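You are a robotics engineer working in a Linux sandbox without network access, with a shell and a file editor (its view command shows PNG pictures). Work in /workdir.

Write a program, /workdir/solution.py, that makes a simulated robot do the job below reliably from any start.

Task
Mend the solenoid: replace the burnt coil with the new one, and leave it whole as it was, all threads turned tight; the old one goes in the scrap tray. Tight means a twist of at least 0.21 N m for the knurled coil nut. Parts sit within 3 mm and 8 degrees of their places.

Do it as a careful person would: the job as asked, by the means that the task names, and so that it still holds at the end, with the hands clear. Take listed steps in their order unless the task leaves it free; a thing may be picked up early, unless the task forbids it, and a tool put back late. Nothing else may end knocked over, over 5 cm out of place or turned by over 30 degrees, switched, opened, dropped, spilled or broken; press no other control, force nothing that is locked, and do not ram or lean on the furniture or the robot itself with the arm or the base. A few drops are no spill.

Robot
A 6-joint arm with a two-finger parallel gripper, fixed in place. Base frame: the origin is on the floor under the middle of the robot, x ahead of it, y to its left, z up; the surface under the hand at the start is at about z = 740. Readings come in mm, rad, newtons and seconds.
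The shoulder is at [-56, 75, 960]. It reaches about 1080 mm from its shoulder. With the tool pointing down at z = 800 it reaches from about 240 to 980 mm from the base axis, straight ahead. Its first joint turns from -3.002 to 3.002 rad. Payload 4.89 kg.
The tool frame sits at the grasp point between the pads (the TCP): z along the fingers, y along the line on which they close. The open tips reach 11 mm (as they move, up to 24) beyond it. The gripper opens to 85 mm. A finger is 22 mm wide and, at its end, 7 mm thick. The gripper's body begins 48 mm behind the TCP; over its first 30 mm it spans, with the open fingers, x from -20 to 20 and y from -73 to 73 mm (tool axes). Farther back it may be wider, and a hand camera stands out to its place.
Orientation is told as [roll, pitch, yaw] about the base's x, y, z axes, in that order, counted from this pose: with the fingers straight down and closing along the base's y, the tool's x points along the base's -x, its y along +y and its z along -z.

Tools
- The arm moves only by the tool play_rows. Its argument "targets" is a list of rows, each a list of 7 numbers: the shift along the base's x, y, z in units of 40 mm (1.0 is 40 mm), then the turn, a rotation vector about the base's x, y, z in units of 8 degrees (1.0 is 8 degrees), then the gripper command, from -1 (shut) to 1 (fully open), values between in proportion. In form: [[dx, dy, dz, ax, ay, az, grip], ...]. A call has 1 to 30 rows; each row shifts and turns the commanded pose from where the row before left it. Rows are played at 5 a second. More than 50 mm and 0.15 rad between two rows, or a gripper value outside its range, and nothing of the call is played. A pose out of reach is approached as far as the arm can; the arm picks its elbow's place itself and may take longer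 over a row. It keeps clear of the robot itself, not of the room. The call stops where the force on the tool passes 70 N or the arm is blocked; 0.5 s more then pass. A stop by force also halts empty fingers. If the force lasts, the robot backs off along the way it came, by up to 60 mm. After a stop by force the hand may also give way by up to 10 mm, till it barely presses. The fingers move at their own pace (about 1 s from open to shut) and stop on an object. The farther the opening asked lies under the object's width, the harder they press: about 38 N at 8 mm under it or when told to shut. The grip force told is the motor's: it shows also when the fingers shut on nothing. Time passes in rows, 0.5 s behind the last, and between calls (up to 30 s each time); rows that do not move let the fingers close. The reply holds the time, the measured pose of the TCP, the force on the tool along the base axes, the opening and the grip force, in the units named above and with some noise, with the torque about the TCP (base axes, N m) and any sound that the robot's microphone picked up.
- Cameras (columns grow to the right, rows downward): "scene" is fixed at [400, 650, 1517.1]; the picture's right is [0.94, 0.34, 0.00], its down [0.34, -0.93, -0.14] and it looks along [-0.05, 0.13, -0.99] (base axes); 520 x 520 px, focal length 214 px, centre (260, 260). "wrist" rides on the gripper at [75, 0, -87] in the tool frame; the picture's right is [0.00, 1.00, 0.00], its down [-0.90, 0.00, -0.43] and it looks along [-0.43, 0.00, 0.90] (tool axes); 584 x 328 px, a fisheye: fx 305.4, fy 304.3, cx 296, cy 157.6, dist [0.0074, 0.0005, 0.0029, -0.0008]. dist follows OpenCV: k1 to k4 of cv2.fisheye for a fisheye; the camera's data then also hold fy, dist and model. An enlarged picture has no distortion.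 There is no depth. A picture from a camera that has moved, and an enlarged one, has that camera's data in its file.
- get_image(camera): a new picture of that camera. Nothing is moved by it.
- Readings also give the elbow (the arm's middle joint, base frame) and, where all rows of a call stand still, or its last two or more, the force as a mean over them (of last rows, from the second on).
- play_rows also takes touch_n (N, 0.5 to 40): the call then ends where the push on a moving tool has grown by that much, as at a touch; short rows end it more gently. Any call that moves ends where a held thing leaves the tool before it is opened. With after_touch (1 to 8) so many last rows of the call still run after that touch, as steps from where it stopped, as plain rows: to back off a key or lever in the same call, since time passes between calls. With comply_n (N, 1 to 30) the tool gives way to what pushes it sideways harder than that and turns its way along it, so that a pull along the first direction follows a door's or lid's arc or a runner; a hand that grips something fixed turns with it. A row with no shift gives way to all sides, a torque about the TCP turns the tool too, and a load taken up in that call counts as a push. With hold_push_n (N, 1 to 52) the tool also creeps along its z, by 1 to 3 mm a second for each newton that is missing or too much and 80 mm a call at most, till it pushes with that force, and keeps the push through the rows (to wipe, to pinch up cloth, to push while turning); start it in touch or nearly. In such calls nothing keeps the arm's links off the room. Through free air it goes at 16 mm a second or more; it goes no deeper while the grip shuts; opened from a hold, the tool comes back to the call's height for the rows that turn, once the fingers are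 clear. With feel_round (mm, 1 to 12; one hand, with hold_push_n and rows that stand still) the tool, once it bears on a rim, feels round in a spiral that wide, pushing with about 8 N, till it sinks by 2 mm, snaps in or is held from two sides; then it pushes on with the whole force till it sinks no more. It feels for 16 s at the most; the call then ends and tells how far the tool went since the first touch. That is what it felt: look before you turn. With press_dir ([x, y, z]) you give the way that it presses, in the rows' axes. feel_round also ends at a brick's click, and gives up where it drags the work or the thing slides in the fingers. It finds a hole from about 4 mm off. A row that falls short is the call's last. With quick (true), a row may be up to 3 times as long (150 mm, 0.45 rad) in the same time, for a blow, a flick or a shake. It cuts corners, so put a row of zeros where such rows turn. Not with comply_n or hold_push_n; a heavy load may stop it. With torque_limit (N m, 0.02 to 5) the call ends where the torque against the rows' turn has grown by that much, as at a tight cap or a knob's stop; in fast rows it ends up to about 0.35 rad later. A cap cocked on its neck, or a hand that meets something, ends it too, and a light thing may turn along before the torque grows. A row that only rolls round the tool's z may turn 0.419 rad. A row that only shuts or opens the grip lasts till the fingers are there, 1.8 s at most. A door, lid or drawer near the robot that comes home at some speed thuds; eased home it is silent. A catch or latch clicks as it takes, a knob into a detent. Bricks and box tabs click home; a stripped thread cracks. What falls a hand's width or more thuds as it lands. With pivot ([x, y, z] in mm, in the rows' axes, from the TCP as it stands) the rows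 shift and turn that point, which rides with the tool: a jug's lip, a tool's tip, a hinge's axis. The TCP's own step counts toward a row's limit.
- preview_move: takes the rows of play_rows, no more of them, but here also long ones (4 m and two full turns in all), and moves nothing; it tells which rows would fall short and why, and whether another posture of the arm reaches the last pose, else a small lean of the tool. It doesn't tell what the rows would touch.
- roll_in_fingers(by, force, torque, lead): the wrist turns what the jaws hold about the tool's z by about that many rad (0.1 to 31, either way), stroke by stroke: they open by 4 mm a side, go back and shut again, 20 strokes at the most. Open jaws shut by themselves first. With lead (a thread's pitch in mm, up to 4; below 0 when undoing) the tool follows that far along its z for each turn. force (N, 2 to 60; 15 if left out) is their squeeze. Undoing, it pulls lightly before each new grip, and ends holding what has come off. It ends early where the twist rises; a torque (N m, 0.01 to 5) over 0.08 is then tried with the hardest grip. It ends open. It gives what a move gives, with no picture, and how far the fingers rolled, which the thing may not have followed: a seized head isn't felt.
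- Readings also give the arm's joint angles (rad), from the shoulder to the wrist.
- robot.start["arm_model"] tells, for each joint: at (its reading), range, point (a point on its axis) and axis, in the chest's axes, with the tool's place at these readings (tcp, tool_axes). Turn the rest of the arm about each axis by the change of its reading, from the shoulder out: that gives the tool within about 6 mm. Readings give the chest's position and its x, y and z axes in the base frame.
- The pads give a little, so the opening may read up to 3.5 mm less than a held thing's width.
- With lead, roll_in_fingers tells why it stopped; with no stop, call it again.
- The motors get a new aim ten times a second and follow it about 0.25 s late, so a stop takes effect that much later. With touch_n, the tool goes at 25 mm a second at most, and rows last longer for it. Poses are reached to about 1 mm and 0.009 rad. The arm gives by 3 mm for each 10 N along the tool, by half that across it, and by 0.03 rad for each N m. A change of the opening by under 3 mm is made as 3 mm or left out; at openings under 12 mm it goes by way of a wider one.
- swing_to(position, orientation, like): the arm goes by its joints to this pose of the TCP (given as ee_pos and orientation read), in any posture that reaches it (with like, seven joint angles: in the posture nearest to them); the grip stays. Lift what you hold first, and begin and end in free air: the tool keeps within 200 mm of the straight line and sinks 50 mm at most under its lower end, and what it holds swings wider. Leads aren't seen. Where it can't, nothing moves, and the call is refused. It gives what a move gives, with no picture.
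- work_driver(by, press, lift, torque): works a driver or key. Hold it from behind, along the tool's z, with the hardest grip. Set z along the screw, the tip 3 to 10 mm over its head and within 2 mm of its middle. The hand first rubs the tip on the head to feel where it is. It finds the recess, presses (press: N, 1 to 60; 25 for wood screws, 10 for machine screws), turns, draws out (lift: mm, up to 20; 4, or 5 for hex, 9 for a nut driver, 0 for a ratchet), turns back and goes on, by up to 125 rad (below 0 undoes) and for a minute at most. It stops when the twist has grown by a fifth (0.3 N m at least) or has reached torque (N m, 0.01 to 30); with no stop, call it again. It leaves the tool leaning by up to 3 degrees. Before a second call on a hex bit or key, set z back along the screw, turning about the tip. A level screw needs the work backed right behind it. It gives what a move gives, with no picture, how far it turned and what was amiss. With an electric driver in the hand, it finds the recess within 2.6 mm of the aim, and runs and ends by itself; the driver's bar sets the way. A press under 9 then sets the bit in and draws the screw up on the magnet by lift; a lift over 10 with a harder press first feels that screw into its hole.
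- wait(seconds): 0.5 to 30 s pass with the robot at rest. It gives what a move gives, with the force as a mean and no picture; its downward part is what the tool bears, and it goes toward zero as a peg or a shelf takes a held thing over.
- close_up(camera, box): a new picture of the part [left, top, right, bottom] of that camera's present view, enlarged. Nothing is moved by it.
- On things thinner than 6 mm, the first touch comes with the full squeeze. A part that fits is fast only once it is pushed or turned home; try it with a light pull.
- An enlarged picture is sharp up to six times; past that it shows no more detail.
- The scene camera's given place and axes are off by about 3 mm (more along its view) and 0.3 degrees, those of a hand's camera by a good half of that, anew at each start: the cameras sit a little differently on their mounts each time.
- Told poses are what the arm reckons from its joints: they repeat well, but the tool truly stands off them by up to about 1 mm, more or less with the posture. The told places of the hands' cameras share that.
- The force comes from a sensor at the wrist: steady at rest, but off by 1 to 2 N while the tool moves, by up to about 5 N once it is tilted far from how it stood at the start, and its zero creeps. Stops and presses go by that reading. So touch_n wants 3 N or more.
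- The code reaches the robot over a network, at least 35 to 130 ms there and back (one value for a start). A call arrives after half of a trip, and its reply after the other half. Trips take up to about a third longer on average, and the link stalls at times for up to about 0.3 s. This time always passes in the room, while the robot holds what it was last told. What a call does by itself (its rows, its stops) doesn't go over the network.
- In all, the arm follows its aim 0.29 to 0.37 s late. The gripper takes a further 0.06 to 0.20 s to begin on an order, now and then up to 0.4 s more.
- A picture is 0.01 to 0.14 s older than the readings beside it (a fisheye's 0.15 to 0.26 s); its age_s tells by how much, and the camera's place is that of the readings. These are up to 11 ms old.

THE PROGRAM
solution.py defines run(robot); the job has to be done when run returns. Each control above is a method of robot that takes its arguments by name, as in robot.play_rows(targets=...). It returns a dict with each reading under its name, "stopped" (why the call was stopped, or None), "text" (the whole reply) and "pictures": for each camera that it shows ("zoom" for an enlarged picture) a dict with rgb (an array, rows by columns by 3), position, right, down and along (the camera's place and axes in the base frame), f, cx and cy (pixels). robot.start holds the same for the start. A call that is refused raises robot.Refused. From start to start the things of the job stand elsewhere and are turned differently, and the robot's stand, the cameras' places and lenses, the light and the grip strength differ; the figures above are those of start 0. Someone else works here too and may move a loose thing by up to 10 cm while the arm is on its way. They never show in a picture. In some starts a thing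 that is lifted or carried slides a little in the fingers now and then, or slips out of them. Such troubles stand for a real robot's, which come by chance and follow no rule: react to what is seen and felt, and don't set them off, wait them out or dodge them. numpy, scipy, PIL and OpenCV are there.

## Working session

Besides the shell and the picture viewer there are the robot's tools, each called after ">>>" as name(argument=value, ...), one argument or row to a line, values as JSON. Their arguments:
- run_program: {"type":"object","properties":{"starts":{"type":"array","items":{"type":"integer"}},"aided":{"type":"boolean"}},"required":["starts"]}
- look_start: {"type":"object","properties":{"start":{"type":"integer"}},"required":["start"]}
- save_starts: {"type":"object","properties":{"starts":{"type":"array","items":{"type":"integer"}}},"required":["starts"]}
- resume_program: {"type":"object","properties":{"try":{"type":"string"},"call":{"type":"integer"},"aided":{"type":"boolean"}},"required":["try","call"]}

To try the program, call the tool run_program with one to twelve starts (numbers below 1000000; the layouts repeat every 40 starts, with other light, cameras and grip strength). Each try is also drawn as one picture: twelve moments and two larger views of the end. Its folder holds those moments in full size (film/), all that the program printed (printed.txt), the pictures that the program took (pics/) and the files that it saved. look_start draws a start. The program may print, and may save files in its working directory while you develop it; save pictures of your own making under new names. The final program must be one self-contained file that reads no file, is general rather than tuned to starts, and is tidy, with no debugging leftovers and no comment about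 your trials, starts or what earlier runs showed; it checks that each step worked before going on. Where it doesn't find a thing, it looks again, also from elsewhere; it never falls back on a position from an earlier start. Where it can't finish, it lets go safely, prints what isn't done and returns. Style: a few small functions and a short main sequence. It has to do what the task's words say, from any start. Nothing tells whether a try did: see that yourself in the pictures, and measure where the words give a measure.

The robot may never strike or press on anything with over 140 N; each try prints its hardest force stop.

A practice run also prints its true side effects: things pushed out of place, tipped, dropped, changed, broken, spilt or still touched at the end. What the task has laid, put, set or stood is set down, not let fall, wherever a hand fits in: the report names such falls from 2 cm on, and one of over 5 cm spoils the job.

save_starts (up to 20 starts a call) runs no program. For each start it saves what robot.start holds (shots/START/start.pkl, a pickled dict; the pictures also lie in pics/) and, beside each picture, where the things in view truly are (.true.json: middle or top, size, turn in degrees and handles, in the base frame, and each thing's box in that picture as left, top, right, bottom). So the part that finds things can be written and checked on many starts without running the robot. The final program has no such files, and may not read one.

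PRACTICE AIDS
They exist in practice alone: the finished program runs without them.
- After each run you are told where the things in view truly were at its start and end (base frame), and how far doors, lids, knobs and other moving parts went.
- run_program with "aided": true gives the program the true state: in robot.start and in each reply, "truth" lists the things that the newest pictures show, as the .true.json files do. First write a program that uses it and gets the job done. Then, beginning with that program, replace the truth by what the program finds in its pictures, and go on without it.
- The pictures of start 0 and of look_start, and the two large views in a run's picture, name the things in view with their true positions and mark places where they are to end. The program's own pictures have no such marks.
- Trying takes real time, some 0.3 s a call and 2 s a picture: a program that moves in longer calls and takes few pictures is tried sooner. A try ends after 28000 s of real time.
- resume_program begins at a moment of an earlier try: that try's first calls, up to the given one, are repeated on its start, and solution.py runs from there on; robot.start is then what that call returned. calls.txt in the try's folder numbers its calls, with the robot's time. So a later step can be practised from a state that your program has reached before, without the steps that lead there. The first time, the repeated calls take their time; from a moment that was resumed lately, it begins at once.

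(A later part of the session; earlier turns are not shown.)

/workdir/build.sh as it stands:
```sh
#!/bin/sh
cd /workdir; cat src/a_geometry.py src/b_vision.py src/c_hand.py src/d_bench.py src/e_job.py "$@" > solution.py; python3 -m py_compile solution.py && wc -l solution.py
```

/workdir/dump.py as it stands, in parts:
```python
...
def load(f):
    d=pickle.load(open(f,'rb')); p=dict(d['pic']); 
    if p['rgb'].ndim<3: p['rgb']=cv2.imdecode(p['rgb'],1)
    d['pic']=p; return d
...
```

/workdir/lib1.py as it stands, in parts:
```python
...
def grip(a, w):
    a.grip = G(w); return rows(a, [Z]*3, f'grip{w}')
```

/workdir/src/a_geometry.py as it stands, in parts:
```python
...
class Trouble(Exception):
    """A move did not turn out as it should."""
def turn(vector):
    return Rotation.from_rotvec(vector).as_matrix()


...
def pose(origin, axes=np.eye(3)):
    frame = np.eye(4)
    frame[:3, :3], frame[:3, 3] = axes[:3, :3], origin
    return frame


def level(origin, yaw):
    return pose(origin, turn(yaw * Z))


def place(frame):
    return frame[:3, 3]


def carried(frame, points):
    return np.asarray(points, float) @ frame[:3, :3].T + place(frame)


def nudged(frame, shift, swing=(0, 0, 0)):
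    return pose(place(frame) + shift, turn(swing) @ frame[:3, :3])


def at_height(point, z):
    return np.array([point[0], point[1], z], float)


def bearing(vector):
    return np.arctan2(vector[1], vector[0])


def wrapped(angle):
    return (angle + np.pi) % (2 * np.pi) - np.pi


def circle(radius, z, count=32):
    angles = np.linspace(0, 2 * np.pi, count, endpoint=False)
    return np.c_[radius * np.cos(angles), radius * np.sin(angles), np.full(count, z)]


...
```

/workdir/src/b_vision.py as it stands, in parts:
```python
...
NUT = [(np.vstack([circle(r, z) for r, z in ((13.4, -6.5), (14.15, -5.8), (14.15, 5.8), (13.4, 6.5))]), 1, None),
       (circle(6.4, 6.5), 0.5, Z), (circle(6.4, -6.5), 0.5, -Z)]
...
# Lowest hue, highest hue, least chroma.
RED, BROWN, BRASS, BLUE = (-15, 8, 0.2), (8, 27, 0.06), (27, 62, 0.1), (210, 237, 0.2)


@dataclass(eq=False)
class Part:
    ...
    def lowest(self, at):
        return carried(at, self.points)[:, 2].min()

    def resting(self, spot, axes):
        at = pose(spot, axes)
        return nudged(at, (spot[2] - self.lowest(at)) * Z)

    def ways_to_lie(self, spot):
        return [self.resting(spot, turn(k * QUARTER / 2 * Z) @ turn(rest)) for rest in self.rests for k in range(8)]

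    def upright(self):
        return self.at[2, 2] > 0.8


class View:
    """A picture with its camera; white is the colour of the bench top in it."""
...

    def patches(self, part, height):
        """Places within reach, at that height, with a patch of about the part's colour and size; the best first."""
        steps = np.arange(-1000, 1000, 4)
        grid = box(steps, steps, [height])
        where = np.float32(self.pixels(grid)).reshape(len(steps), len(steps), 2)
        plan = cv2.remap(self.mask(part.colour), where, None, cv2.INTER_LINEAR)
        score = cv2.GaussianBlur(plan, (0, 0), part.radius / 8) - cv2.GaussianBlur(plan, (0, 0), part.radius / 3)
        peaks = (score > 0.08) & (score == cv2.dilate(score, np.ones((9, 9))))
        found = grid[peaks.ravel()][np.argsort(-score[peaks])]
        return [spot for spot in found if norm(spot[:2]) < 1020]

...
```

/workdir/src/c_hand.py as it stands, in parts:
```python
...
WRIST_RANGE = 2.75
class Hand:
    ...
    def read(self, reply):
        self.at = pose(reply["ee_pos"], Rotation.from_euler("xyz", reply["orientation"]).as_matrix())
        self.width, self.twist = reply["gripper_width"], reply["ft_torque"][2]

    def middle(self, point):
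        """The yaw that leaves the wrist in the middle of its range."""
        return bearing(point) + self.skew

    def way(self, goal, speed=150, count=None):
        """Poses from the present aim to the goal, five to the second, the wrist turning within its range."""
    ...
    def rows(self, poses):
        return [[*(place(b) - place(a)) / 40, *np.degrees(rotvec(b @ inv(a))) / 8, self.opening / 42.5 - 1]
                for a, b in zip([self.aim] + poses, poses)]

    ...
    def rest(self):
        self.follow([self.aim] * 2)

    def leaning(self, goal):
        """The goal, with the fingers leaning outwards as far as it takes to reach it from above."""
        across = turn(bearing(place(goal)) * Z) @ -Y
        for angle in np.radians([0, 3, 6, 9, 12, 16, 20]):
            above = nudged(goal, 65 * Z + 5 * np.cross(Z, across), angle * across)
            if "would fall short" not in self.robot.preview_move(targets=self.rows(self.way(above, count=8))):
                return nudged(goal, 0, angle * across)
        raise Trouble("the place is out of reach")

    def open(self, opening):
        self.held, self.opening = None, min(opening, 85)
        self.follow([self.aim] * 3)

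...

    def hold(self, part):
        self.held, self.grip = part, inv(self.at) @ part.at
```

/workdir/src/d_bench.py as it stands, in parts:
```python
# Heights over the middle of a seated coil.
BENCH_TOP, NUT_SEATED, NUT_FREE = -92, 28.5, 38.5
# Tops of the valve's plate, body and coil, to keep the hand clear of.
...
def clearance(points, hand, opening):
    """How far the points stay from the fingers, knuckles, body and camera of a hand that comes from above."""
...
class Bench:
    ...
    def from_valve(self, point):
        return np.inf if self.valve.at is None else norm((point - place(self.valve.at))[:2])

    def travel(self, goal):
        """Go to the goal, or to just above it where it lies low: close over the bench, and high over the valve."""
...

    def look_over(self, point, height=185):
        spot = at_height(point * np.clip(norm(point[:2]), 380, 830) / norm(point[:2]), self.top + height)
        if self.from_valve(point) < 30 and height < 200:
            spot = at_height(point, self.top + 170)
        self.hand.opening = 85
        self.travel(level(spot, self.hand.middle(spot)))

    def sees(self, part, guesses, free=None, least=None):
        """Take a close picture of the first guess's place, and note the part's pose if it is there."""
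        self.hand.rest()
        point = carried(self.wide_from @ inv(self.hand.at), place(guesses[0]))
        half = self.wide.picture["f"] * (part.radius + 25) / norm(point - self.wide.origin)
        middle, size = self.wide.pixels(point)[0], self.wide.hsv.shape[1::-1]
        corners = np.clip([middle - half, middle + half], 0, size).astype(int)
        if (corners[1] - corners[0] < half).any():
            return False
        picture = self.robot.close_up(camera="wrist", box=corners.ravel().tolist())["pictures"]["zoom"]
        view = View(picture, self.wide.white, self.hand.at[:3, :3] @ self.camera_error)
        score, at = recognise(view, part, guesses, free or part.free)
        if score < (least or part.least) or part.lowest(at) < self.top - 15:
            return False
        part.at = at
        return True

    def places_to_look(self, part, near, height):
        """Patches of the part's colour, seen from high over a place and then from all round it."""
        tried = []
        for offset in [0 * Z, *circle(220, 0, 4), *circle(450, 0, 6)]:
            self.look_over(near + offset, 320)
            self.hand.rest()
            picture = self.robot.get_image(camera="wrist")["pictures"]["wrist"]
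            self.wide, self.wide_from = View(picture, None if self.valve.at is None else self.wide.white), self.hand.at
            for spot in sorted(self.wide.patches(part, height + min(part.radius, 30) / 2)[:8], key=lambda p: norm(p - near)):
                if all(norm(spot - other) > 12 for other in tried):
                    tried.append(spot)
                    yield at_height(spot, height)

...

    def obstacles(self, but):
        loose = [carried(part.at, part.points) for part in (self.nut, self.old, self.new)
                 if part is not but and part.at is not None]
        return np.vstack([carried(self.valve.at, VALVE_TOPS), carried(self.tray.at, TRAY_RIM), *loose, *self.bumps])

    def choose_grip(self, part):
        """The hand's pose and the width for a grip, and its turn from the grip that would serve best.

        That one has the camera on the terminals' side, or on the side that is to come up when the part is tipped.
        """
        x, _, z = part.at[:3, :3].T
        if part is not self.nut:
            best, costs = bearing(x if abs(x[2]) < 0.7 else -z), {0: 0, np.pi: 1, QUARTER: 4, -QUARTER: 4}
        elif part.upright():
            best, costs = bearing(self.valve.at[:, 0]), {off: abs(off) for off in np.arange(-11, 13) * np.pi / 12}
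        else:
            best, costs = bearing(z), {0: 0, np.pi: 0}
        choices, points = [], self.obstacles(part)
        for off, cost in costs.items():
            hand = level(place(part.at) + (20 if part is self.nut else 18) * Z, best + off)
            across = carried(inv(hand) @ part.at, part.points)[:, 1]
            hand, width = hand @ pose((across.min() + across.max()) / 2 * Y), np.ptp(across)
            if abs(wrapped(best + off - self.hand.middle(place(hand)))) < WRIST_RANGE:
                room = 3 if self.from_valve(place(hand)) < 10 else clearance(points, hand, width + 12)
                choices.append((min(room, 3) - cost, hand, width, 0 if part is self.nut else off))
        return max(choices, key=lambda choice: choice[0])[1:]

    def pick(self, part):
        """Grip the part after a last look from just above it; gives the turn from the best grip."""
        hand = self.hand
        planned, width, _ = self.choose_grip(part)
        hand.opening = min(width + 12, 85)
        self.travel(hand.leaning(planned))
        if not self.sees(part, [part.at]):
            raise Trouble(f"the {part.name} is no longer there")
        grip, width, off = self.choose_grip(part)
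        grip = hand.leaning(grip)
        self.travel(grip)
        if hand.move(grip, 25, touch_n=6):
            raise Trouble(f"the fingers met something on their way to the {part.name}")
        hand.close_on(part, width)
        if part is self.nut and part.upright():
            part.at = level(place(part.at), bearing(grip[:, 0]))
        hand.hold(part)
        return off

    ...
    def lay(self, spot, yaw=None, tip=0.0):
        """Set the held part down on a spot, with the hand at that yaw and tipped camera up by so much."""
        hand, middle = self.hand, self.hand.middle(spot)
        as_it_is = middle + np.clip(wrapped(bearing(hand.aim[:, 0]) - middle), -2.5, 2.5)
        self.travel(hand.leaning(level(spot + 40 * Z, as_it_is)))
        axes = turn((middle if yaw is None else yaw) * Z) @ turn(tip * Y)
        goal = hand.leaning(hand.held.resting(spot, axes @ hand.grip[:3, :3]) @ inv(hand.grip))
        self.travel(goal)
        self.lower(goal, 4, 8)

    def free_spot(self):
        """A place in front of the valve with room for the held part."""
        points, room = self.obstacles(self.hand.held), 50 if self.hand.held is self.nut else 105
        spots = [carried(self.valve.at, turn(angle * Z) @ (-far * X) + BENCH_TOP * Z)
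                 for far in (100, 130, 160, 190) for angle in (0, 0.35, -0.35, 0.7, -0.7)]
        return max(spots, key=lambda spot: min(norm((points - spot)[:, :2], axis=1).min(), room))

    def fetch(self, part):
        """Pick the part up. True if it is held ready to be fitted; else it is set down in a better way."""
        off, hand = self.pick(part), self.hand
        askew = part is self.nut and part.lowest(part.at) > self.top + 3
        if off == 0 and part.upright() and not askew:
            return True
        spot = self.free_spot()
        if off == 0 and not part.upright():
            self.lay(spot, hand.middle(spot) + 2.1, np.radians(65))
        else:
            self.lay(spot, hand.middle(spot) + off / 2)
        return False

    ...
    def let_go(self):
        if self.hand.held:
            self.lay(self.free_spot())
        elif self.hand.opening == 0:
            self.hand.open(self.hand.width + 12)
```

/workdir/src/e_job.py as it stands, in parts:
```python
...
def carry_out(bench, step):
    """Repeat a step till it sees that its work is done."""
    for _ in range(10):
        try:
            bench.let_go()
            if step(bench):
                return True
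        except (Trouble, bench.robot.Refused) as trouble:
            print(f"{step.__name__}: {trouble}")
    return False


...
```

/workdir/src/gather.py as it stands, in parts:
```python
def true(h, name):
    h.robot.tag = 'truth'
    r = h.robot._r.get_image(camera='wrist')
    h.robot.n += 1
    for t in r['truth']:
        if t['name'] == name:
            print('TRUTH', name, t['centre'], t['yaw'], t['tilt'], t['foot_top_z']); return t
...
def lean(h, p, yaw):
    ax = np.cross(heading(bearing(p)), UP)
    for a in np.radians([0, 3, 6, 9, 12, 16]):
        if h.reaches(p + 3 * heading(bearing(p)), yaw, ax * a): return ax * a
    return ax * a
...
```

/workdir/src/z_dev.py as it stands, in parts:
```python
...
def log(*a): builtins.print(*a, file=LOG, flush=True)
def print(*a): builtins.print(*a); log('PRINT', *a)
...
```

```bash
cd /workdir && python3 - <<'E'
import json,glob,numpy as np
for s in range(20):
    T={}
    for f in glob.glob(f'shots/{s}/pics/*.true.json'):
        d=json.load(open(f))
        for t in (d if isinstance(d,list) else d.get('things',[])):
            T[t['name']]=t
    def c(n):
        t=T.get(n); return None if t is None else np.array(t.get('centre',t.get('top')))
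    v=c('knurled coil nut')
    if v is None: v=c('burnt coil')
    if v is None: print(s,'no valve',{n:c(n).tolist() for n in T}); continue
    out=[]
    for n in T:
        if n in('knurled coil nut','burnt coil'): continue
        d=(c(n)-v)[:2]; a=np.pi/4
        out.append(f"{n[:8]}({d[0]*np.cos(a)+d[1]*np.sin(a):.0f},{-d[0]*np.sin(a)+d[1]*np.cos(a):.0f}) yaw {T[n]['yaw']} r{np.hypot(c(n)[0]-60,c(n)[1]):.0f}")
    print(s,np.round(v[:2]),round(np.hypot(v[0]-60,v[1])),T.get('burnt coil',{}).get('yaw'),' '.join(out))
E
grep -n -i -B3 -A2 "left the tool" runs/*/log.txt runs/*/printed.txt | cut -c1-260 | head -50; ls runs/014_start5 | head -20
```

```text
0 [537. 608.] 773 -45.0 new coil(-69,298) yaw 86.0 r800 scrap tr(21,-210) yaw -45.0 r796
1 [638. 638.] 861 -45.0 new coil(-77,149) yaw 47.0 r806 scrap tr(28,-210) yaw -45.0 r903
2 [537. 608.] 773 -45.0 new coil(66,181) yaw -56.0 r877 scrap tr(21,-210) yaw -45.0 r796
3 [573. 643.] 823 -45.0 new coil(-117,32) yaw -8.0 r712 scrap tr(20,-209) yaw -45.0 r845
4 [643. 502.] 769 -45.0 new coil(-117,91) yaw 101.0 r651 scrap tr(21,-210) yaw -45.0 r832
5 [638. 638.] 861 -45.0 new coil(54,118) yaw -171.0 r928 scrap tr(28,-210) yaw -45.0 r903
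6 [638. 638.] 861 -45.0 new coil(-62,104) yaw -134.0 r812 scrap tr(28,-210) yaw -45.0 r903
7 [608. 538.] 768 -45.0 new coil(-83,-53) yaw 161.0 r688 scrap tr(20,-211) yaw -45.0 r817
8 [573. 573.] 769 -45.0 new coil(45,204) yaw -63.0 r849 scrap tr(19,-210) yaw -45.0 r805
9 [573. 643.] 823 -45.0 new coil(-85,72) yaw -14.0 r751 scrap tr(20,-209) yaw -45.0 r845
10 [674. 603.] 861 -45.0 new coil(-51,103) yaw -85.0 r815 scrap tr(27,-209) yaw -45.0 r914
11 [643. 502.] 769 -45.0 new coil(-63,173) yaw 60.0 r714 scrap tr(21,-210) yaw -45.0 r832
12 [537. 608.] 773 -45.0 new coil(-34,146) yaw -172.0 r771 scrap tr(21,-210) yaw -45.0 r796
13 [573. 643.] 823 -45.0 new coil(32,308) yaw -151.0 r939 scrap tr(20,-209) yaw -45.0 r845
14 [608. 467.] 720 -45.0 new coil(-41,113) yaw 155.0 r679 scrap tr(20,-211) yaw -45.0 r785
15 [679. 537.] 819 -45.0 new coil(-88,327) yaw 116.0 r778 scrap tr(20,-209) yaw -45.0 r879
16 [537. 679.] 830 -45.0 new coil(-144,-28) yaw -34.0 r684 scrap tr(20,-211) yaw -45.0 r840
17 [573. 573.] 769 -45.0 new coil(28,150) yaw 28.0 r819 scrap tr(19,-210) yaw -45.0 r805
18 [502. 643.] 780 -45.0 new coil(-17,242) yaw -99.0 r843 scrap tr(21,-210) yaw -45.0 r791
19 [643. 502.] 769 -45.0 new coil(-103,167) yaw -71.0 r673 scrap tr(21,-210) yaw -45.0 r832
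runs/014_start5/log.txt-155- #144 306.8 n=8 d=[-0.2, -0.1, -38.8] r=[-0.0, -0.0, -0.0] {'touch_n': 6} -> [594.0, 751.5, 778.8] [0.037, 0.037, -1.423] F[-0.4, 2.0, 0.0] T-0.01 w52.4 g0.1 
runs/014_start5/log.txt-156- #145 308.7 n=3 d=[0.0, 0.0, 0.0] r=[-0.0, -0.0, 0.0]  -> [594.0, 751.5, 779.4] [0.035, 0.036, -1.422] F[0.05, 1.83, 0.23] T0.0 w40.1 g35.5 
runs/014_start5/log.txt-157- #146 311.6 n=6 d=[0.0, 0.0, 55.8] r=[-0.0, -0.0, 0.0] {'touch_n': 25} -> [594.0, 751.4, 834.5] [0.035, 0.036, -1.422] F[0.0, 1.4, -1.7] T-0.01 w39.1 g33.3 
runs/014_start5/log.txt:158: #147 313.6 n=17 d=[48.7, -108.5, 88.2] r=[-0.01, 0.05, 2.21]  -> [614.9, 705.5, 905.7] [0.019, 0.024, -0.483] F[-0.4, 2.0, 0.4] T0.0 w14.1 g1.0 {'stopped in row 8': 'the held thing left the tool; the commanded pose is now the measu
runs/014_start5/log.txt-159- #148 318.2  {'seconds': 4} -> [614.7, 705.5, 905.6] [0.018, 0.023, -0.485] F[-0.38, 1.68, 0.54] T0.0 w0.0 g26.9 
runs/014_start5/log.txt-160-PRINT fit_new_coil: the new coil slipped out of the fingers
--
runs/007_start0/printed.txt-21-lift 144.5 [538.1, 608.9, 905.5] [-0.002, -0.002, 3.053] [-0.7, -0.6, -1.7] [0.09, -0.09, -0.01] 28.0 37.6 None {}
runs/007_start0/printed.txt-22-TRUTH {'name': 'knurled coil nut', 'centre': [539.0, 609.0, 886.0], 'size': [28.0, 28.0, 13.0], 'yaw': 70.0, 'tilt': 0, 'foot_top_z': [880.0, 893.0]}
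runs/007_start0/printed.txt-23-mv 148.6 [537.8, 608.3, 915.8] [-0.005, 0.0, 0.787] [-0.1, -0.4, -0.9] [0.06, -0.03, -0.01] 28.0 38.3 None {}
runs/007_start0/printed.txt:24:mv 150.1 [445.0, 516.1, 914.5] [-0.003, -0.004, 0.78] [-0.5, -0.4, -0.5] [0.06, -0.07, -0.01] 0.0 17.9 stopped in row 4: the held thing left the tool; the commanded pose is now the measured one {'heard': 'thud', 'stopped in row 4
runs/007_start0/printed.txt-25-mv 151.6 [445.5, 516.3, 778.1] [-0.003, -0.004, 0.78] [-0.7, -0.9, -0.1] [0.12, -0.1, 0.01] 0.0 30.2 None {}
runs/007_start0/printed.txt-26-mv 153.6 [445.7, 516.1, 763.6] [-0.003, -0.004, 0.78] [0.1, -0.4, -0.2] [0.06, 0.0, 0.0] 0.0 30.6 stopped in row 7: the force on the tool changed by as much as was asked; the commanded pose now lies on the row's line, as far alon
--
runs/007_start0/printed.txt-43-mv 180.7 [270.3, 770.8, 829.9] [-0.002, 0.0, 3.066] [0.3, 0.0, -0.7] [0.0, 0.04, -0.01] 60.8 0.1 None {}
runs/007_start0/printed.txt-44-mv 182.2 [270.4, 770.5, 779.4] [-0.002, 0.0, 3.066] [-0.5, 0.0, 0.1] [0.0, -0.07, 0.01] 60.8 0.2 None {}
runs/007_start0/printed.txt-45-grip0 184.1 [270.4, 770.5, 779.5] [-0.002, 0.0, 3.066] [-0.6, 0.2, -0.1] [0.0, -0.06, 0.0] 40.0 37.8 None {'mean force': [-0.34, -0.22, -0.03]}
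runs/007_start0/printed.txt:46:mv 185.5 [270.8, 769.6, 915.5] [-0.003, -0.005, 3.066] [-0.6, -0.1, -0.3] [0.02, -0.08, -0.02] 18.8 1.0 stopped in row 4: the held thing left the tool; the commanded pose is now the measured one {'stopped in row 4': 'the held thi
runs/007_start0/printed.txt-47-TRUTH {'name': 'new coil', 'centre': [276.0, 857.0, 760.0], 'size': [40.0, 53.0, 44.0], 'yaw': -79.0, 'tilt': 90, 'foot_top_z': [740.0, 780.0]}
runs/007_start0/printed.txt-48-mv 189.7 [538.5, 608.0, 915.3] [-0.003, -0.007, 0.785] [-0.9, -0.3, 0.0] [0.03, -0.14, -0.01] 0.0 27.3 None {}
--
runs/012_start3/printed.txt-59- #58 145.3 n=1 d=[-0.7, 0.8, -0.5] r=[-0.0, -0.0, 0.0]  -> [572.8, 643.7, 890.4] [-0.002, 0.0, -1.417] F[-0.4, -0.2, -0.1] T[0.01, -0.05, -0.01] w37.6 g0.1 
runs/012_start3/printed.txt-60- #59 147.0 n=3 d=[0.0, 0.0, 0.0] r=[0.0, 0.0, 0.0]  -> [572.4, 643.6, 889.4] [-0.002, 0.0, -1.417] F[-0.47, -0.11, -0.1] T[0.0, -0.03, 0.02] w28.1 g41.1 
runs/012_start3/printed.txt-61- #60 153.7 n=30 d=[0.0, 0.0, 1.2] r=[0.0, 0.0, 4.41]  -> [572.2, 643.4, 889.9] [-0.002, 0.0, 2.992] F[-0.4, 0.0, -0.3] T[-0.01, -0.07, 0.01] w28.1 g40.7 
runs/012_start3/printed.txt:62: #61 155.7 n=8 d=[0.0, 0.0, 16.0] r=[0.0, 0.0, 0.0] {'touch_n': 8} -> [572.2, 643.4, 904.6] [-0.002, 0.0, 2.99] F[-0.5, 0.1, -0.8] T[-0.02, -0.07, -0.01] w0.0 g31.1 {'stopped in row 8': 'the held thing left the tool; the commande
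runs/012_start3/printed.txt-63-Traceback (most recent call last):
runs/012_start3/printed.txt-64-  File "<frozen runpy>", line 203, in _run_module_as_main
--
runs/012_start6/printed.txt-63-strokes 9
runs/012_start6/printed.txt-64- #62 get_image heldnut {'camera': 'wrist'}
runs/012_start6/printed.txt-65- #63 close_up heldnutz {'camera': 'wrist', 'box': [235, 150, 351, 266]}
runs/012_start6/printed.txt:66: #64 158.0 n=7 d=[-35.5, -120.5, 0.0] r=[-0.0, 0.0, -0.0]  -> [614.2, 546.9, 905.6] [-0.004, 0.0, 2.99] F[0.4, -0.1, 0.0] T[0.0, 0.07, 0.02] w0.0 g28.1 {'heard': 'thud', 'stopped in row 6': 'the held thing left the tool; the comm
runs/012_start6/printed.txt-67- #65 160.5 n=3 d=[0.0, 0.0, 0.0] r=[0.0, 0.0, 0.0]  -> [614.3, 546.8, 905.7] [-0.002, 0.0, 2.99] F[0.22, 0.64, 0.24] T[-0.11, 0.07, 0.0] w85.1 g0.0 
runs/012_start6/printed.txt-68- #67 161.4 n=1 d=[0.1, -0.1, 24.4] r=[-0.0, 0.0, -0.0]  -> [614.0, 546.9, 930.0] [-0.002, 0.0, 2.99] F[0.4, -0.1, -0.1] T[0.0, 0.06, 0.0] w85.1 g0.0 
--
runs/012_start7/printed.txt-63-strokes 9
runs/012_start7/printed.txt-64- #62 get_image heldnut {'camera': 'wrist'}
runs/012_start7/printed.txt-65- #63 close_up heldnutz {'camera': 'wrist', 'box': [236, 148, 353, 265]}
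runs/012_start7/printed.txt:66: #64 157.7 n=7 d=[-36.0, -120.0, 0.0] r=[-0.0, 0.0, -0.0]  -> [585.0, 457.9, 906.5] [-0.003, 0.0, 2.992] F[-0.2, 0.4, -0.1] T[-0.05, -0.01, -0.01] w0.0 g32.9 {'heard': 'thud', 'stopped in row 5': 'the held thing left the tool; th
runs/012_start7/printed.txt-67- #65 160.0 n=3 d=[0.0, 0.0, 0.0] r=[0.0, 0.0, 0.0]  -> [585.1, 457.5, 906.4] [-0.002, 0.0, 2.99] F[0.11, 0.22, 0.12] T[-0.06, 0.04, -0.01] w85.3 g0.1 
runs/012_start7/printed.txt-68- #67 161.1 n=1 d=[0.1, -0.3, 23.5] r=[-0.0, 0.0, -0.0]  -> [585.0, 457.4, 930.1] [-0.002, 0.002, 2.99] F[-0.1, -0.1, -0.3] T[0.01, 0.0, -0.02] w85.3 g0.0 {'heard': 'thud'}
calls.txt
film
film.png
log.txt
pics
printed.txt
s007.jpg
s013.jpg
s016.jpg
s018.jpg
s021.jpg
s023.jpg
s032.jpg
s035.jpg
s105.jpg
s108.jpg
s112.jpg
s129.jpg
s132.jpg
s135.jpg
```

View /workdir/runs/014_start5/film.png

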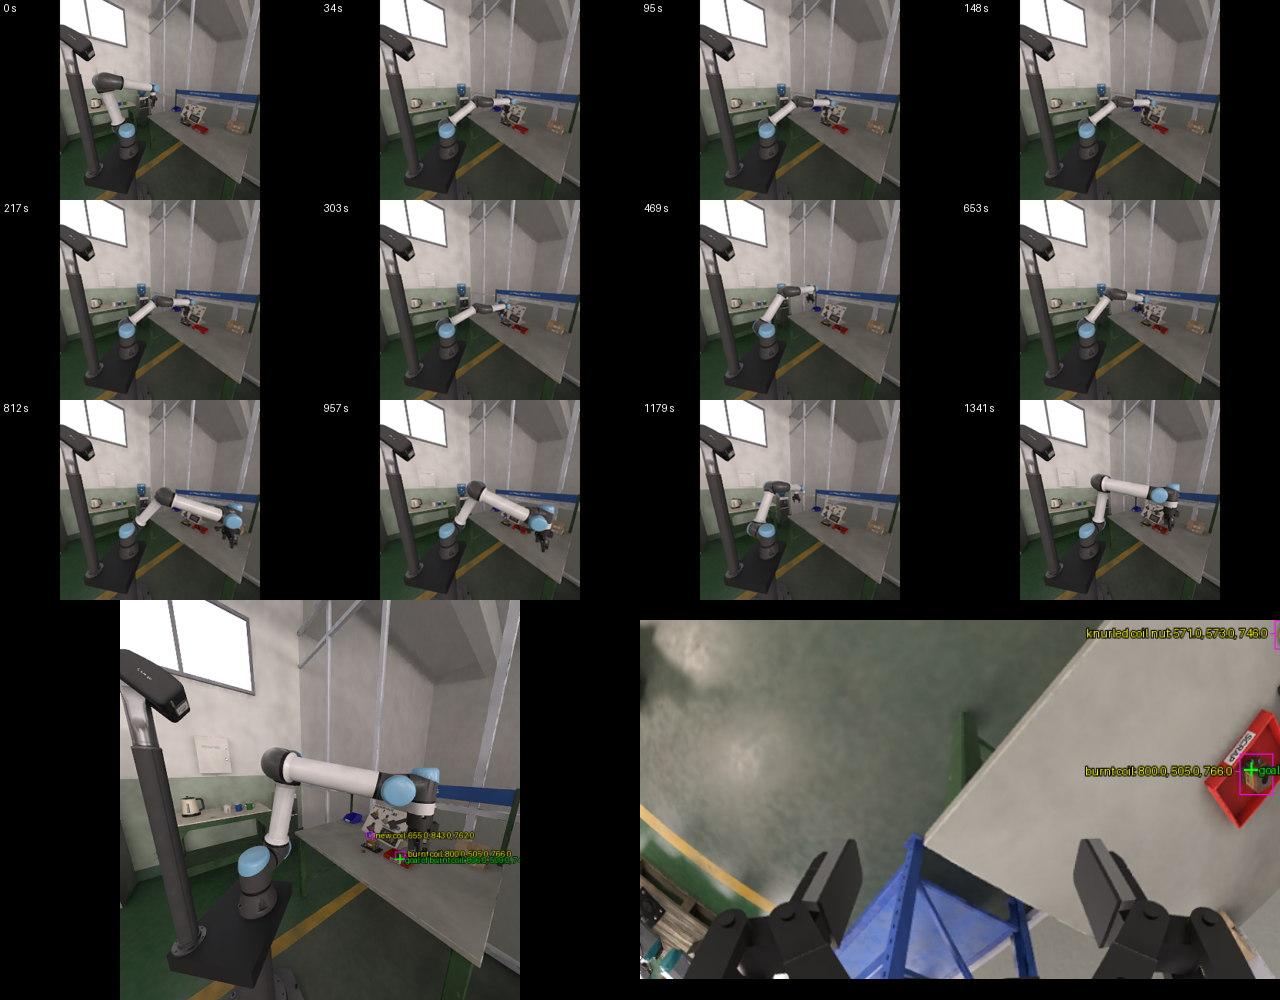

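```bash
cd /workdir && sed -n 160,185p runs/014_start5/log.txt | cut -c1-220; cat mont.py; ls runs/014_start5/pics | head -30
```

```text
PRINT fit_new_coil: the new coil slipped out of the fingers
 #149 320.1 n=3 d=[0.0, 0.0, 0.0] r=[-0.0, -0.0, -0.0]  -> [614.7, 705.5, 905.6] [0.018, 0.023, -0.485] F[-0.36, 1.65, 0.5] T0.0 w26.0 g0.1 
 #150 322.5 n=9 d=[-69.3, -80.0, 19.5] r=[-0.02, -0.03, 1.15]  -> [545.3, 625.1, 925.9] [0.004, -0.002, 0.663] F[1.5, 1.8, -0.8] T0.0 w85.1 g0.0 
 #151 323.6 n=2 d=[0.0, 0.0, 0.0] r=[0.0, 0.0, 0.0]  -> [545.4, 625.2, 925.7] [0.003, 0.0, 0.662] F[1.36, 1.65, -0.97] T-0.01 w85.1 g0.0 
 #152 close_up {'camera': 'wrist', 'box': [253, 150, 376, 273]}
SEES new coil 0.073 [660.3, 749.4, 725.8] yaw 41.9 z-axis [-0.49, -0.5, 0.71] err [1.4, -97.2, -41.5] true yaw 105.0 tilt 180 cpu 1.5
 #153 327.2 n=6 d=[0.1, 0.2, 134.7] r=[-0.0, -0.0, 0.0]  -> [545.1, 625.4, 1061.0] [-0.005, 0.0, 0.661] F[0.3, 1.2, -0.5] T-0.01 w85.1 g0.0 
 #154 328.3 n=2 d=[0.0, 0.0, 0.0] r=[0.0, -0.0, -0.0]  -> [545.1, 625.5, 1060.9] [-0.003, 0.0, 0.661] F[0.25, 1.17, -0.44] T0.0 w85.1 g0.0 
 #155 get_image {'camera': 'wrist'}
 #156 330.3 n=6 d=[88.8, -90.0, -0.4] r=[0.0, 0.0, -0.15]  -> [633.9, 535.2, 1060.5] [0.002, 0.002, 0.515] F[-0.6, 1.9, -0.3] T0.0 w85.1 g0.0 
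 #157 331.3 n=2 d=[0.0, 0.0, 0.0] r=[-0.0, -0.0, 0.0]  -> [633.7, 535.5, 1060.5] [0.0, 0.002, 0.515] F[-0.73, 2.24, -0.21] T-0.01 w85.1 g0.2 
 #158 get_image {'camera': 'wrist'}
 #159 336.5 n=22 d=[192.5, -459.1, -135.2] r=[-0.0, -0.0, -0.61]  -> [828.1, 75.1, 926.5] [-0.004, 0.004, -0.096] F[0.0, 2.3, 0.0] T-0.01 w85.1 g0.0 
 #160 337.6 n=2 d=[0.0, 0.0, 0.0] r=[0.0, 0.0, -0.0]  -> [827.9, 75.5, 926.5] [-0.006, 0.002, -0.096] F[0.34, 1.96, -0.14] T-0.01 w85.1 g0.1 
 #161 close_up {'camera': 'wrist', 'box': [271, 201, 379, 309]}
SEES new coil 0.697 [994.5, 76.7, 802.7] yaw 40.9 z-axis [0.21, -0.96, -0.18] err [337.4, -768.0, 47.7] true yaw 105.0 tilt 180 cpu 1.3
 #162 345.7 n=30 d=[-356.7, 596.1, 129.4] r=[0.0, -0.0, 0.86]  -> [470.5, 672.6, 1055.3] [0.005, -0.003, 0.763] F[0.1, 1.1, -0.1] T0.0 w85.1 g0.0 
 #163 346.5 n=1 d=[-11.1, 18.6, 4.9] r=[-0.0, -0.0, 0.03]  -> [460.2, 691.3, 1059.6] [-0.002, 0.0, 0.792] F[0.0, 1.2, 0.1] T0.0 w85.1 g0.1 
 #164 347.6 n=2 d=[0.0, 0.0, 0.0] r=[0.0, 0.0, 0.0]  -> [460.4, 691.2, 1059.6] [0.0, 0.0, 0.791] F[0.18, 1.5, -0.03] T0.01 w85.1 g0.1 
 #165 get_image {'camera': 'wrist'}
 #166 349.9 n=8 d=[93.5, -72.7, -134.7] r=[0.0, 0.0, -0.14]  -> [553.5, 618.7, 925.4] [0.005, 0.004, 0.649] F[0.9, 1.4, -0.1] T0.0 w85.1 g0.1 
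 #167 351.0 n=2 d=[0.0, 0.0, 0.0] r=[-0.0, 0.0, -0.0]  -> [553.6, 618.6, 925.2] [0.004, 0.002, 0.649] F[0.42, 1.42, -0.38] T0.0 w85.1 g0.1 
 #168 close_up {'camera': 'wrist', 'box': [247, 134, 375, 261]}
SEES new coil 0.078 [657.1, 728.7, 725.8] yaw 9.1 z-axis [-0.53, -0.25, 0.81] err [-3.9, -115.3, -40.5] true yaw 105.0 tilt 180 cpu 1.4
 #169 355.1 n=10 d=[-158.7, 86.3, 135.0] r=[-0.0, -0.0, 0.22]  -> [394.4, 704.2, 1060.4] [0.002, -0.004, 0.873] F[0.5, 1.3, -0.1] T0.0 w85.1 g0.0 
 #170 356.2 n=2 d=[0.0, 0.0, 0.0] r=[-0.0, 0.0, -0.0]  -> [394.4, 704.2, 1060.5] [0.002, -0.004, 0.871] F[0.06, 1.83, 0.08] T-0.01 w85.1 g0.1 
import sys,cv2,numpy as np
out=sys.argv[1]; cols=int(sys.argv[2]); fs=sys.argv[3:]
ims=[cv2.imread(f) for f in fs]
H=max(i.shape[0] for i in ims); W=max(i.shape[1] for i in ims)
t=[]
for f,i in zip(fs,ims):
    c=np.zeros((H,W,3),np.uint8); c[:i.shape[0],:i.shape[1]]=i
    cv2.putText(c,f[-34:],(3,14),0,0.45,(0,255,255),1); t.append(c)
while len(t)%cols: t.append(t[0]*0)
cv2.imwrite(out,np.vstack([np.hstack(t[i:i+cols]) for i in range(0,len(t),cols)]))
000_scene.json
000_scene.png
000_wrist.json
000_wrist.png
001_scene.json
001_scene.png
005_wrist.json
005_wrist.png
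008_zoom.json
008_zoom.png
012_wrist.json
012_wrist.png
015_zoom.json
015_zoom.png
019_zoom.json
019_zoom.png
021_zoom.json
021_zoom.png
025_zoom.json
025_zoom.png
027_zoom.json
027_zoom.png
035_wrist.json
035_wrist.png
038_zoom.json
038_zoom.png
042_zoom.json
042_zoom.png
132_zoom.json
132_zoom.png
```

```bash
cd /workdir && ls runs/014_start5/pics | grep png | sed -n 14,30p | tr '\n' ' '; f=$(ls runs/014_start5/pics/*wrist.png | sed -n '5,6p'); python3 mont.py v/a.png 2 runs/014_start5/pics/012_wrist.png runs/014_start5/pics/035_wrist.png $f
```

```text
042_zoom.png 132_zoom.png 136_zoom.png 140_zoom.png 159_zoom.png 162_zoom.png 165_zoom.png 171_zoom.png 184_zoom.png 187_wrist.png 190_wrist.png 194_zoom.png 198_wrist.png 201_zoom.png 205_wrist.png 208_wrist.png 211_zoom.png 
```

View /workdir/v/a.png

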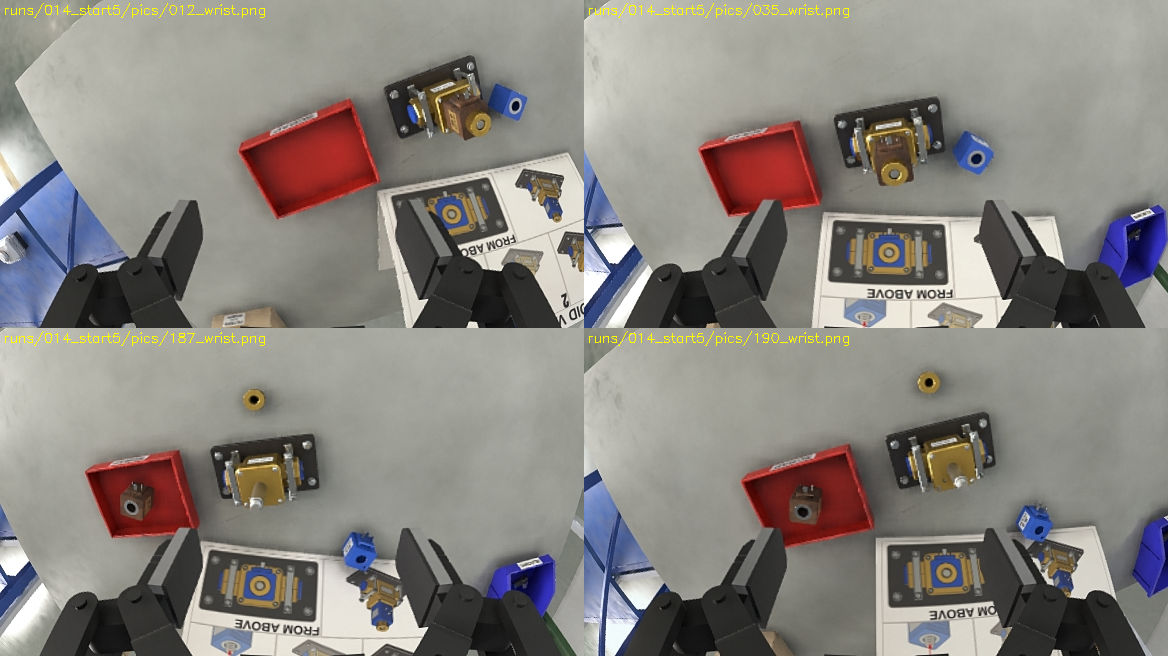

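```bash
cd /workdir && cp -r src src_v1 && python3 - <<'E'
import re
def sub(path, old, new):
    s=open(path).read(); assert s.count(old)==1,(path,old,s.count(old)); open(path,'w').write(s.replace(old,new))
sub('src/b_vision.py','''    def patches(self, part, height):
        """Places within reach, at that height, with a patch of about the part's colour and size; the best first."""
        steps = np.arange(-1000, 1000, 4)
''','''    def patches(self, part, height):
        """Places at that height with a patch of about the part's colour and size; the best first."""
        steps = np.arange(-REACH, REACH, 4)
''')
sub('src/b_vision.py','''        return [spot for spot in found if norm(spot[:2]) < 1020]''','''        return [spot for spot in found if norm(spot[:2]) < REACH]''')
sub('src/b_vision.py','''(27, 62, 0.1), (210, 237, 0.2)
''','''(27, 62, 0.1), (210, 237, 0.2)
REACH = 1120
''')
sub('src/c_hand.py','''    def leaning(self, goal):
        """The goal, with the fingers leaning outwards as far as it takes to reach it from above."""
        across = turn(bearing(place(goal)) * Z) @ -Y
        for angle in np.radians([0, 3, 6, 9, 12, 16, 20]):
            above = nudged(goal, 65 * Z + 5 * np.cross(Z, across), angle * across)
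            if "would fall short" not in self.robot.preview_move(targets=self.rows(self.way(above, count=8))):
                return nudged(goal, 0, angle * across)
        raise Trouble("the place is out of reach")
''','''    def lean(self, point):
        """The turn by which the fingers have to lean outwards to reach the point from above."""
        outwards = turn(bearing(point) * Z) @ X
        for angle in np.radians([0, 3, 6, 9, 12, 16, 20, 25, 30, 36]):
            swing = angle * np.cross(outwards, Z)
            above = nudged(level(point, self.middle(point)), 65 * Z + 5 * outwards, swing)
            if "would fall short" not in self.robot.preview_move(targets=self.rows(self.way(above, count=8))):
                return swing
        raise Trouble("the place is out of reach")
''')
sub('src/c_hand.py','''    def hold(self, part):
        self.held''','''    def hold(self, part):
        if part.shape is NUT and part.upright():
            part.at = level(place(part.at), bearing(self.at[:, 0]))
        self.held''')
s=open('src/d_bench.py').read()
a=s.index('    def look_over'); b=s.index('    def sees')
s=s[:a]+'''    def look_over(self, point, height=185):
        spot = at_height(point * np.clip(norm(point[:2]), 380, 1000 - 0.55 * height) / norm(point[:2]), self.top + height)
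        self.hand.opening = 85
        self.travel(level(spot, self.hand.middle(spot)))

'''+s[b:]
a=s.index('    def places_to_look'); b=s.index('    def obstacles')
s=s[:a]+'''    def ground(self, part, point):
        """What a part at that place would stand on: the valve's deck or the bench."""
        on_deck = part is self.valve or self.from_valve(point) < 30
        return at_height(point, self.top + (DECK - BENCH_TOP) * on_deck)

    def confirms(self, part):
        point = place(part.at)
        self.look_over(point)
        return self.sees(part, part.ways_to_lie(self.ground(part, point)) + [part.at])

    def find(self, part, near=None):
        """Look for the part at its last place, then from high over that place and from all round it."""
        if part.at is not None and self.confirms(part):
            return
        near = place(part.at) if near is None else near
        for offset in [0 * Z, *circle(220, 0, 6)]:
            self.look_over(near + offset, 320)
            self.hand.rest()
            picture = self.robot.get_image(camera="wrist")["pictures"]["wrist"]
            self.wide, self.wide_from = View(picture, None if self.valve.at is None else self.wide.white), self.hand.at
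            spots = self.wide.patches(part, self.ground(part, near + 100 * X)[2] + min(part.radius, 30) / 2)[:10]
            for spot in sorted(spots, key=lambda spot: norm(spot - near))[:5]:
                if self.sees(part, part.ways_to_lie(self.ground(part, spot))) and self.confirms(part):
                    return
        raise Trouble(f"the {part.name} is not to be seen")

'''+s[b:]
s=s.replace('BENCH_TOP, NUT_SEATED, NUT_FREE = -92, 28.5, 38.5','BENCH_TOP, DECK, NUT_SEATED, NUT_FREE = -92, -22, 28.5, 38.5')
open('src/d_bench.py','w').write(s)
sub('src/d_bench.py','''        choices, points = [], self.obstacles(part)
        for off, cost in costs.items():
            hand = level(place(part.at) + (20 if part is self.nut else 18) * Z, best + off)
            across = carried(inv(hand) @ part.at, part.points)[:, 1]
            hand, width = hand @ pose((across.min() + across.max()) / 2 * Y), np.ptp(across)
            if abs(wrapped(best + off - self.hand.middle(place(hand)))) < WRIST_RANGE:
                room = 3 if self.from_valve(place(hand)) < 10 else clearance(points, hand, width + 12)
                choices.append((min(room, 3) - cost, hand, width, 0 if part is self.nut else off))
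''','''        choices, points, lean = [], self.obstacles(part), self.hand.lean(place(part.at) + 20 * Z)
        for off, cost in costs.items():
            hand = nudged(level(place(part.at), best + off), 0, lean) @ pose((20 if part is self.nut else 18) * Z)
            across = carried(inv(hand) @ part.at, part.points)[:, 1]
            hand, width = hand @ pose((across.min() + across.max()) / 2 * Y), np.ptp(across)
            if abs(wrapped(best + off - self.hand.middle(place(hand)))) < WRIST_RANGE:
                room = 3 if self.from_valve(place(hand)) < 10 else clearance(points, hand, width + 12)
                askew = 30 * abs(hand[2, 1])
                choices.append((min(room, 3) - cost - askew, hand, width, 0 if part is self.nut else off))
''')
sub('src/d_bench.py','''        self.travel(hand.leaning(planned))
''','''        self.travel(planned)
''')
sub('src/d_bench.py','''        grip = hand.leaning(grip)
''','')
sub('src/d_bench.py','''        if part is self.nut and part.upright():
            part.at = level(place(part.at), bearing(grip[:, 0]))
        hand.hold(part)
        return off''','''        hand.hold(part)
        return off''')
sub('src/d_bench.py','''        hand, middle = self.hand, self.hand.middle(spot)
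        as_it_is = middle + np.clip(wrapped(bearing(hand.aim[:, 0]) - middle), -2.5, 2.5)
        self.travel(hand.leaning(level(spot + 40 * Z, as_it_is)))
        axes = turn((middle if yaw is None else yaw) * Z) @ turn(tip * Y)
        goal = hand.leaning(hand.held.resting(spot, axes @ hand.grip[:3, :3]) @ inv(hand.grip))
''','''        hand, middle, lean = self.hand, self.hand.middle(spot), self.hand.lean(spot + 40 * Z)
        as_it_is = middle + np.clip(wrapped(bearing(hand.aim[:, 0]) - middle), -2.5, 2.5)
        self.travel(nudged(level(spot + 40 * Z, as_it_is), 0, lean))
        axes = turn(lean) @ turn((middle if yaw is None else yaw) * Z) @ turn(tip * Y)
        goal = hand.held.resting(spot, axes @ hand.grip[:3, :3]) @ inv(hand.grip)
''')
sub('src/d_bench.py','''        askew = part is self.nut and part.lowest(part.at) > self.top + 3
        if off == 0 and part.upright() and not askew:
            return True
        spot = self.free_spot()
        if off == 0 and not part.upright():
''','''        askew = part is self.nut and part.lowest(part.at) > self.top + 3
        square = off == 0 and hand.at[2, 2] > 0.997 and not askew
        if square and part.upright():
            return True
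        spot = self.free_spot()
        if square:
''')
sub('src/e_job.py','''    for _ in range(10):
        try:
            bench.let_go()
            if step(bench):
                return True
        except (Trouble, bench.robot.Refused) as trouble:
            print(f"{step.__name__}: {trouble}")
    return False
''','''    troubles = []
    for _ in range(16):
        try:
            bench.let_go()
            if step(bench):
                return True
        except (Trouble, bench.robot.Refused) as trouble:
            print(f"{step.__name__}: {trouble}")
            troubles.append(str(trouble))
            if troubles.count(str(trouble)) == 4:
                break
    return False
''')
E
./build.sh src/z_dev.py
```

```text
679 solution.py
```

```bash
cd /workdir && python3 - <<'E'
def sub(path, old, new):
    s=open(path).read(); assert s.count(old)==1,(path,old,s.count(old)); open(path,'w').write(s.replace(old,new))
sub('src/d_bench.py','''        near = place(part.at) if near is None else near
''','''        near = place(part.at) if near is None else near
        height = self.top + (DECK - BENCH_TOP) * (part is self.valve) + min(part.radius, 30) / 2
''')
sub('src/d_bench.py','''            spots = self.wide.patches(part, self.ground(part, near + 100 * X)[2] + min(part.radius, 30) / 2)[:10]
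            for spot in sorted(spots, key=lambda spot: norm(spot - near))[:5]:
''','''            for spot in sorted(self.wide.patches(part, height)[:10], key=lambda spot: norm(spot - near))[:5]:
''')
E
./build.sh src/z_dev.py; cat > rep.sh <<'E'
#!/bin/bash
# short report of a run's logs
for d in "$@"; do echo "== $d"; grep -E "^(PRINT|STEP|SEES)|REFUSED" $d/log.txt | cut -c1-${W:-150}; done
E
cat > brief.sh <<'E'
#!/bin/bash
for d in "$@"; do echo "== $d: $(grep -c SEES $d/log.txt) looks"; grep -E "^PRINT|REFUSED" $d/log.txt | cut -c1-150; done
E
chmod +x rep.sh brief.sh
```

```text
679 solution.py
```

>>> run_program(
  starts=[5,0,3,6],
  aided=true,
)

```text
start 5: the program ran to its end; ended at 556 s after 260 calls; force stops 0; side effects: none; picture: runs/015_start5/film.png
truly, at the start (base frame, mm): new coil middle [593.0, 760.0, 762.0], turned -171.0 degrees; burnt coil middle [638.0, 638.0, 832.0], turned -45.0 degrees; scrap tray top [806.0, 509.0, 744.0], turned -45.0 degrees
truly, at the end (base frame, mm): new coil middle [638.0, 638.0, 832.0], turned -46.0 degrees; knurled coil nut middle [643.0, 643.0, 860.0], turned 78.0 degrees; burnt coil middle [798.0, 507.0, 766.0], turned -69.0 degrees; scrap tray top [806.0, 509.0, 744.0], turned -45.0 degrees; scrap tray middle [806.0, 509.0, 755.0], turned -45.0 degrees
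take_off_nut: the coil nut slipped out of the fingers
The solenoid is mended.
calls 260 time 556.1

start 0: the program ran to its end; ended at 683 s after 346 calls; force stops 0; side effects: none; picture: runs/015_start0/film.png
truly, at the start (base frame, mm): new coil middle [278.0, 770.0, 762.0], turned 86.0 degrees; knurled coil nut middle [537.0, 608.0, 860.0], turned -45.0 degrees; burnt coil middle [532.0, 603.0, 832.0], turned -45.0 degrees; scrap tray top [700.0, 474.0, 744.0], turned -45.0 degrees
truly, at the end (base frame, mm): new coil middle [532.0, 603.0, 832.0], turned -45.0 degrees; knurled coil nut middle [537.0, 608.0, 861.0], turned 112.0 degrees; burnt coil middle [693.0, 470.0, 766.0], turned -64.0 degrees; scrap tray top [700.0, 474.0, 744.0], turned -45.0 degrees; scrap tray middle [700.0, 474.0, 755.0], turned -45.0 degrees
put_on_nut: the fingers missed the coil nut
put_on_nut: the coil nut slipped out of the fingers
put_on_nut: the coil nut slipped out of the fingers
put_on_nut: the coil nut slipped out of the fingers
The solenoid is mended.
calls 346 time 682.7

start 3: the program ran to its end; ended at 651 s after 314 calls; force stops 0; side effects: none; picture: runs/015_start3/film.png
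truly, at the start (base frame, mm): new coil middle [468.0, 583.0, 762.0], turned -8.0 degrees; knurled coil nut middle [573.0, 643.0, 860.0], turned -45.0 degrees; burnt coil middle [567.0, 638.0, 832.0], turned -45.0 degrees; scrap tray top [735.0, 509.0, 744.0], turned -45.0 degrees
truly, at the end (base frame, mm): new coil middle [567.0, 638.0, 832.0], turned -45.0 degrees; knurled coil nut middle [573.0, 643.0, 860.0], turned -42.0 degrees; burnt coil middle [727.0, 504.0, 766.0], turned -66.0 degrees; scrap tray top [735.0, 509.0, 744.0], turned -45.0 degrees; scrap tray middle [735.0, 509.0, 755.0], turned -45.0 degrees
scrap_old_coil: the burnt coil slipped out of the fingers
scrap_old_coil: the burnt coil slipped out of the fingers
scrap_old_coil: the burnt coil slipped out of the fingers
The solenoid is mended.
calls 314 time 651.3

start 6: the program ran to its end; ended at 655 s after 325 calls; force stops 0; side effects: none; picture: runs/015_start6/film.png
truly, at the start (base frame, mm): new coil middle [521.0, 668.0, 762.0], turned -134.0 degrees; burnt coil middle [638.0, 638.0, 832.0], turned -45.0 degrees; scrap tray top [806.0, 509.0, 744.0], turned -45.0 degrees
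truly, at the end (base frame, mm): new coil middle [638.0, 638.0, 832.0], turned -45.0 degrees; knurled coil nut middle [643.0, 643.0, 860.0], turned 40.0 degrees; burnt coil middle [801.0, 505.0, 766.0], turned -68.0 degrees; scrap tray top [806.0, 509.0, 744.0], turned -45.0 degrees; scrap tray middle [806.0, 509.0, 755.0], turned -45.0 degrees; leaflet middle [671.0, 857.0, 873.0], turned -37.0 degrees
take_off_nut: the coil nut slipped out of the fingers
scrap_old_coil: the burnt coil slipped out of the fingers
fit_new_coil: the new coil is no longer there
fit_new_coil: the new coil slipped out of the fingers
put_on_nut: the coil nut slipped out of the fingers
The solenoid is mended.
calls 325 time 654.8
```

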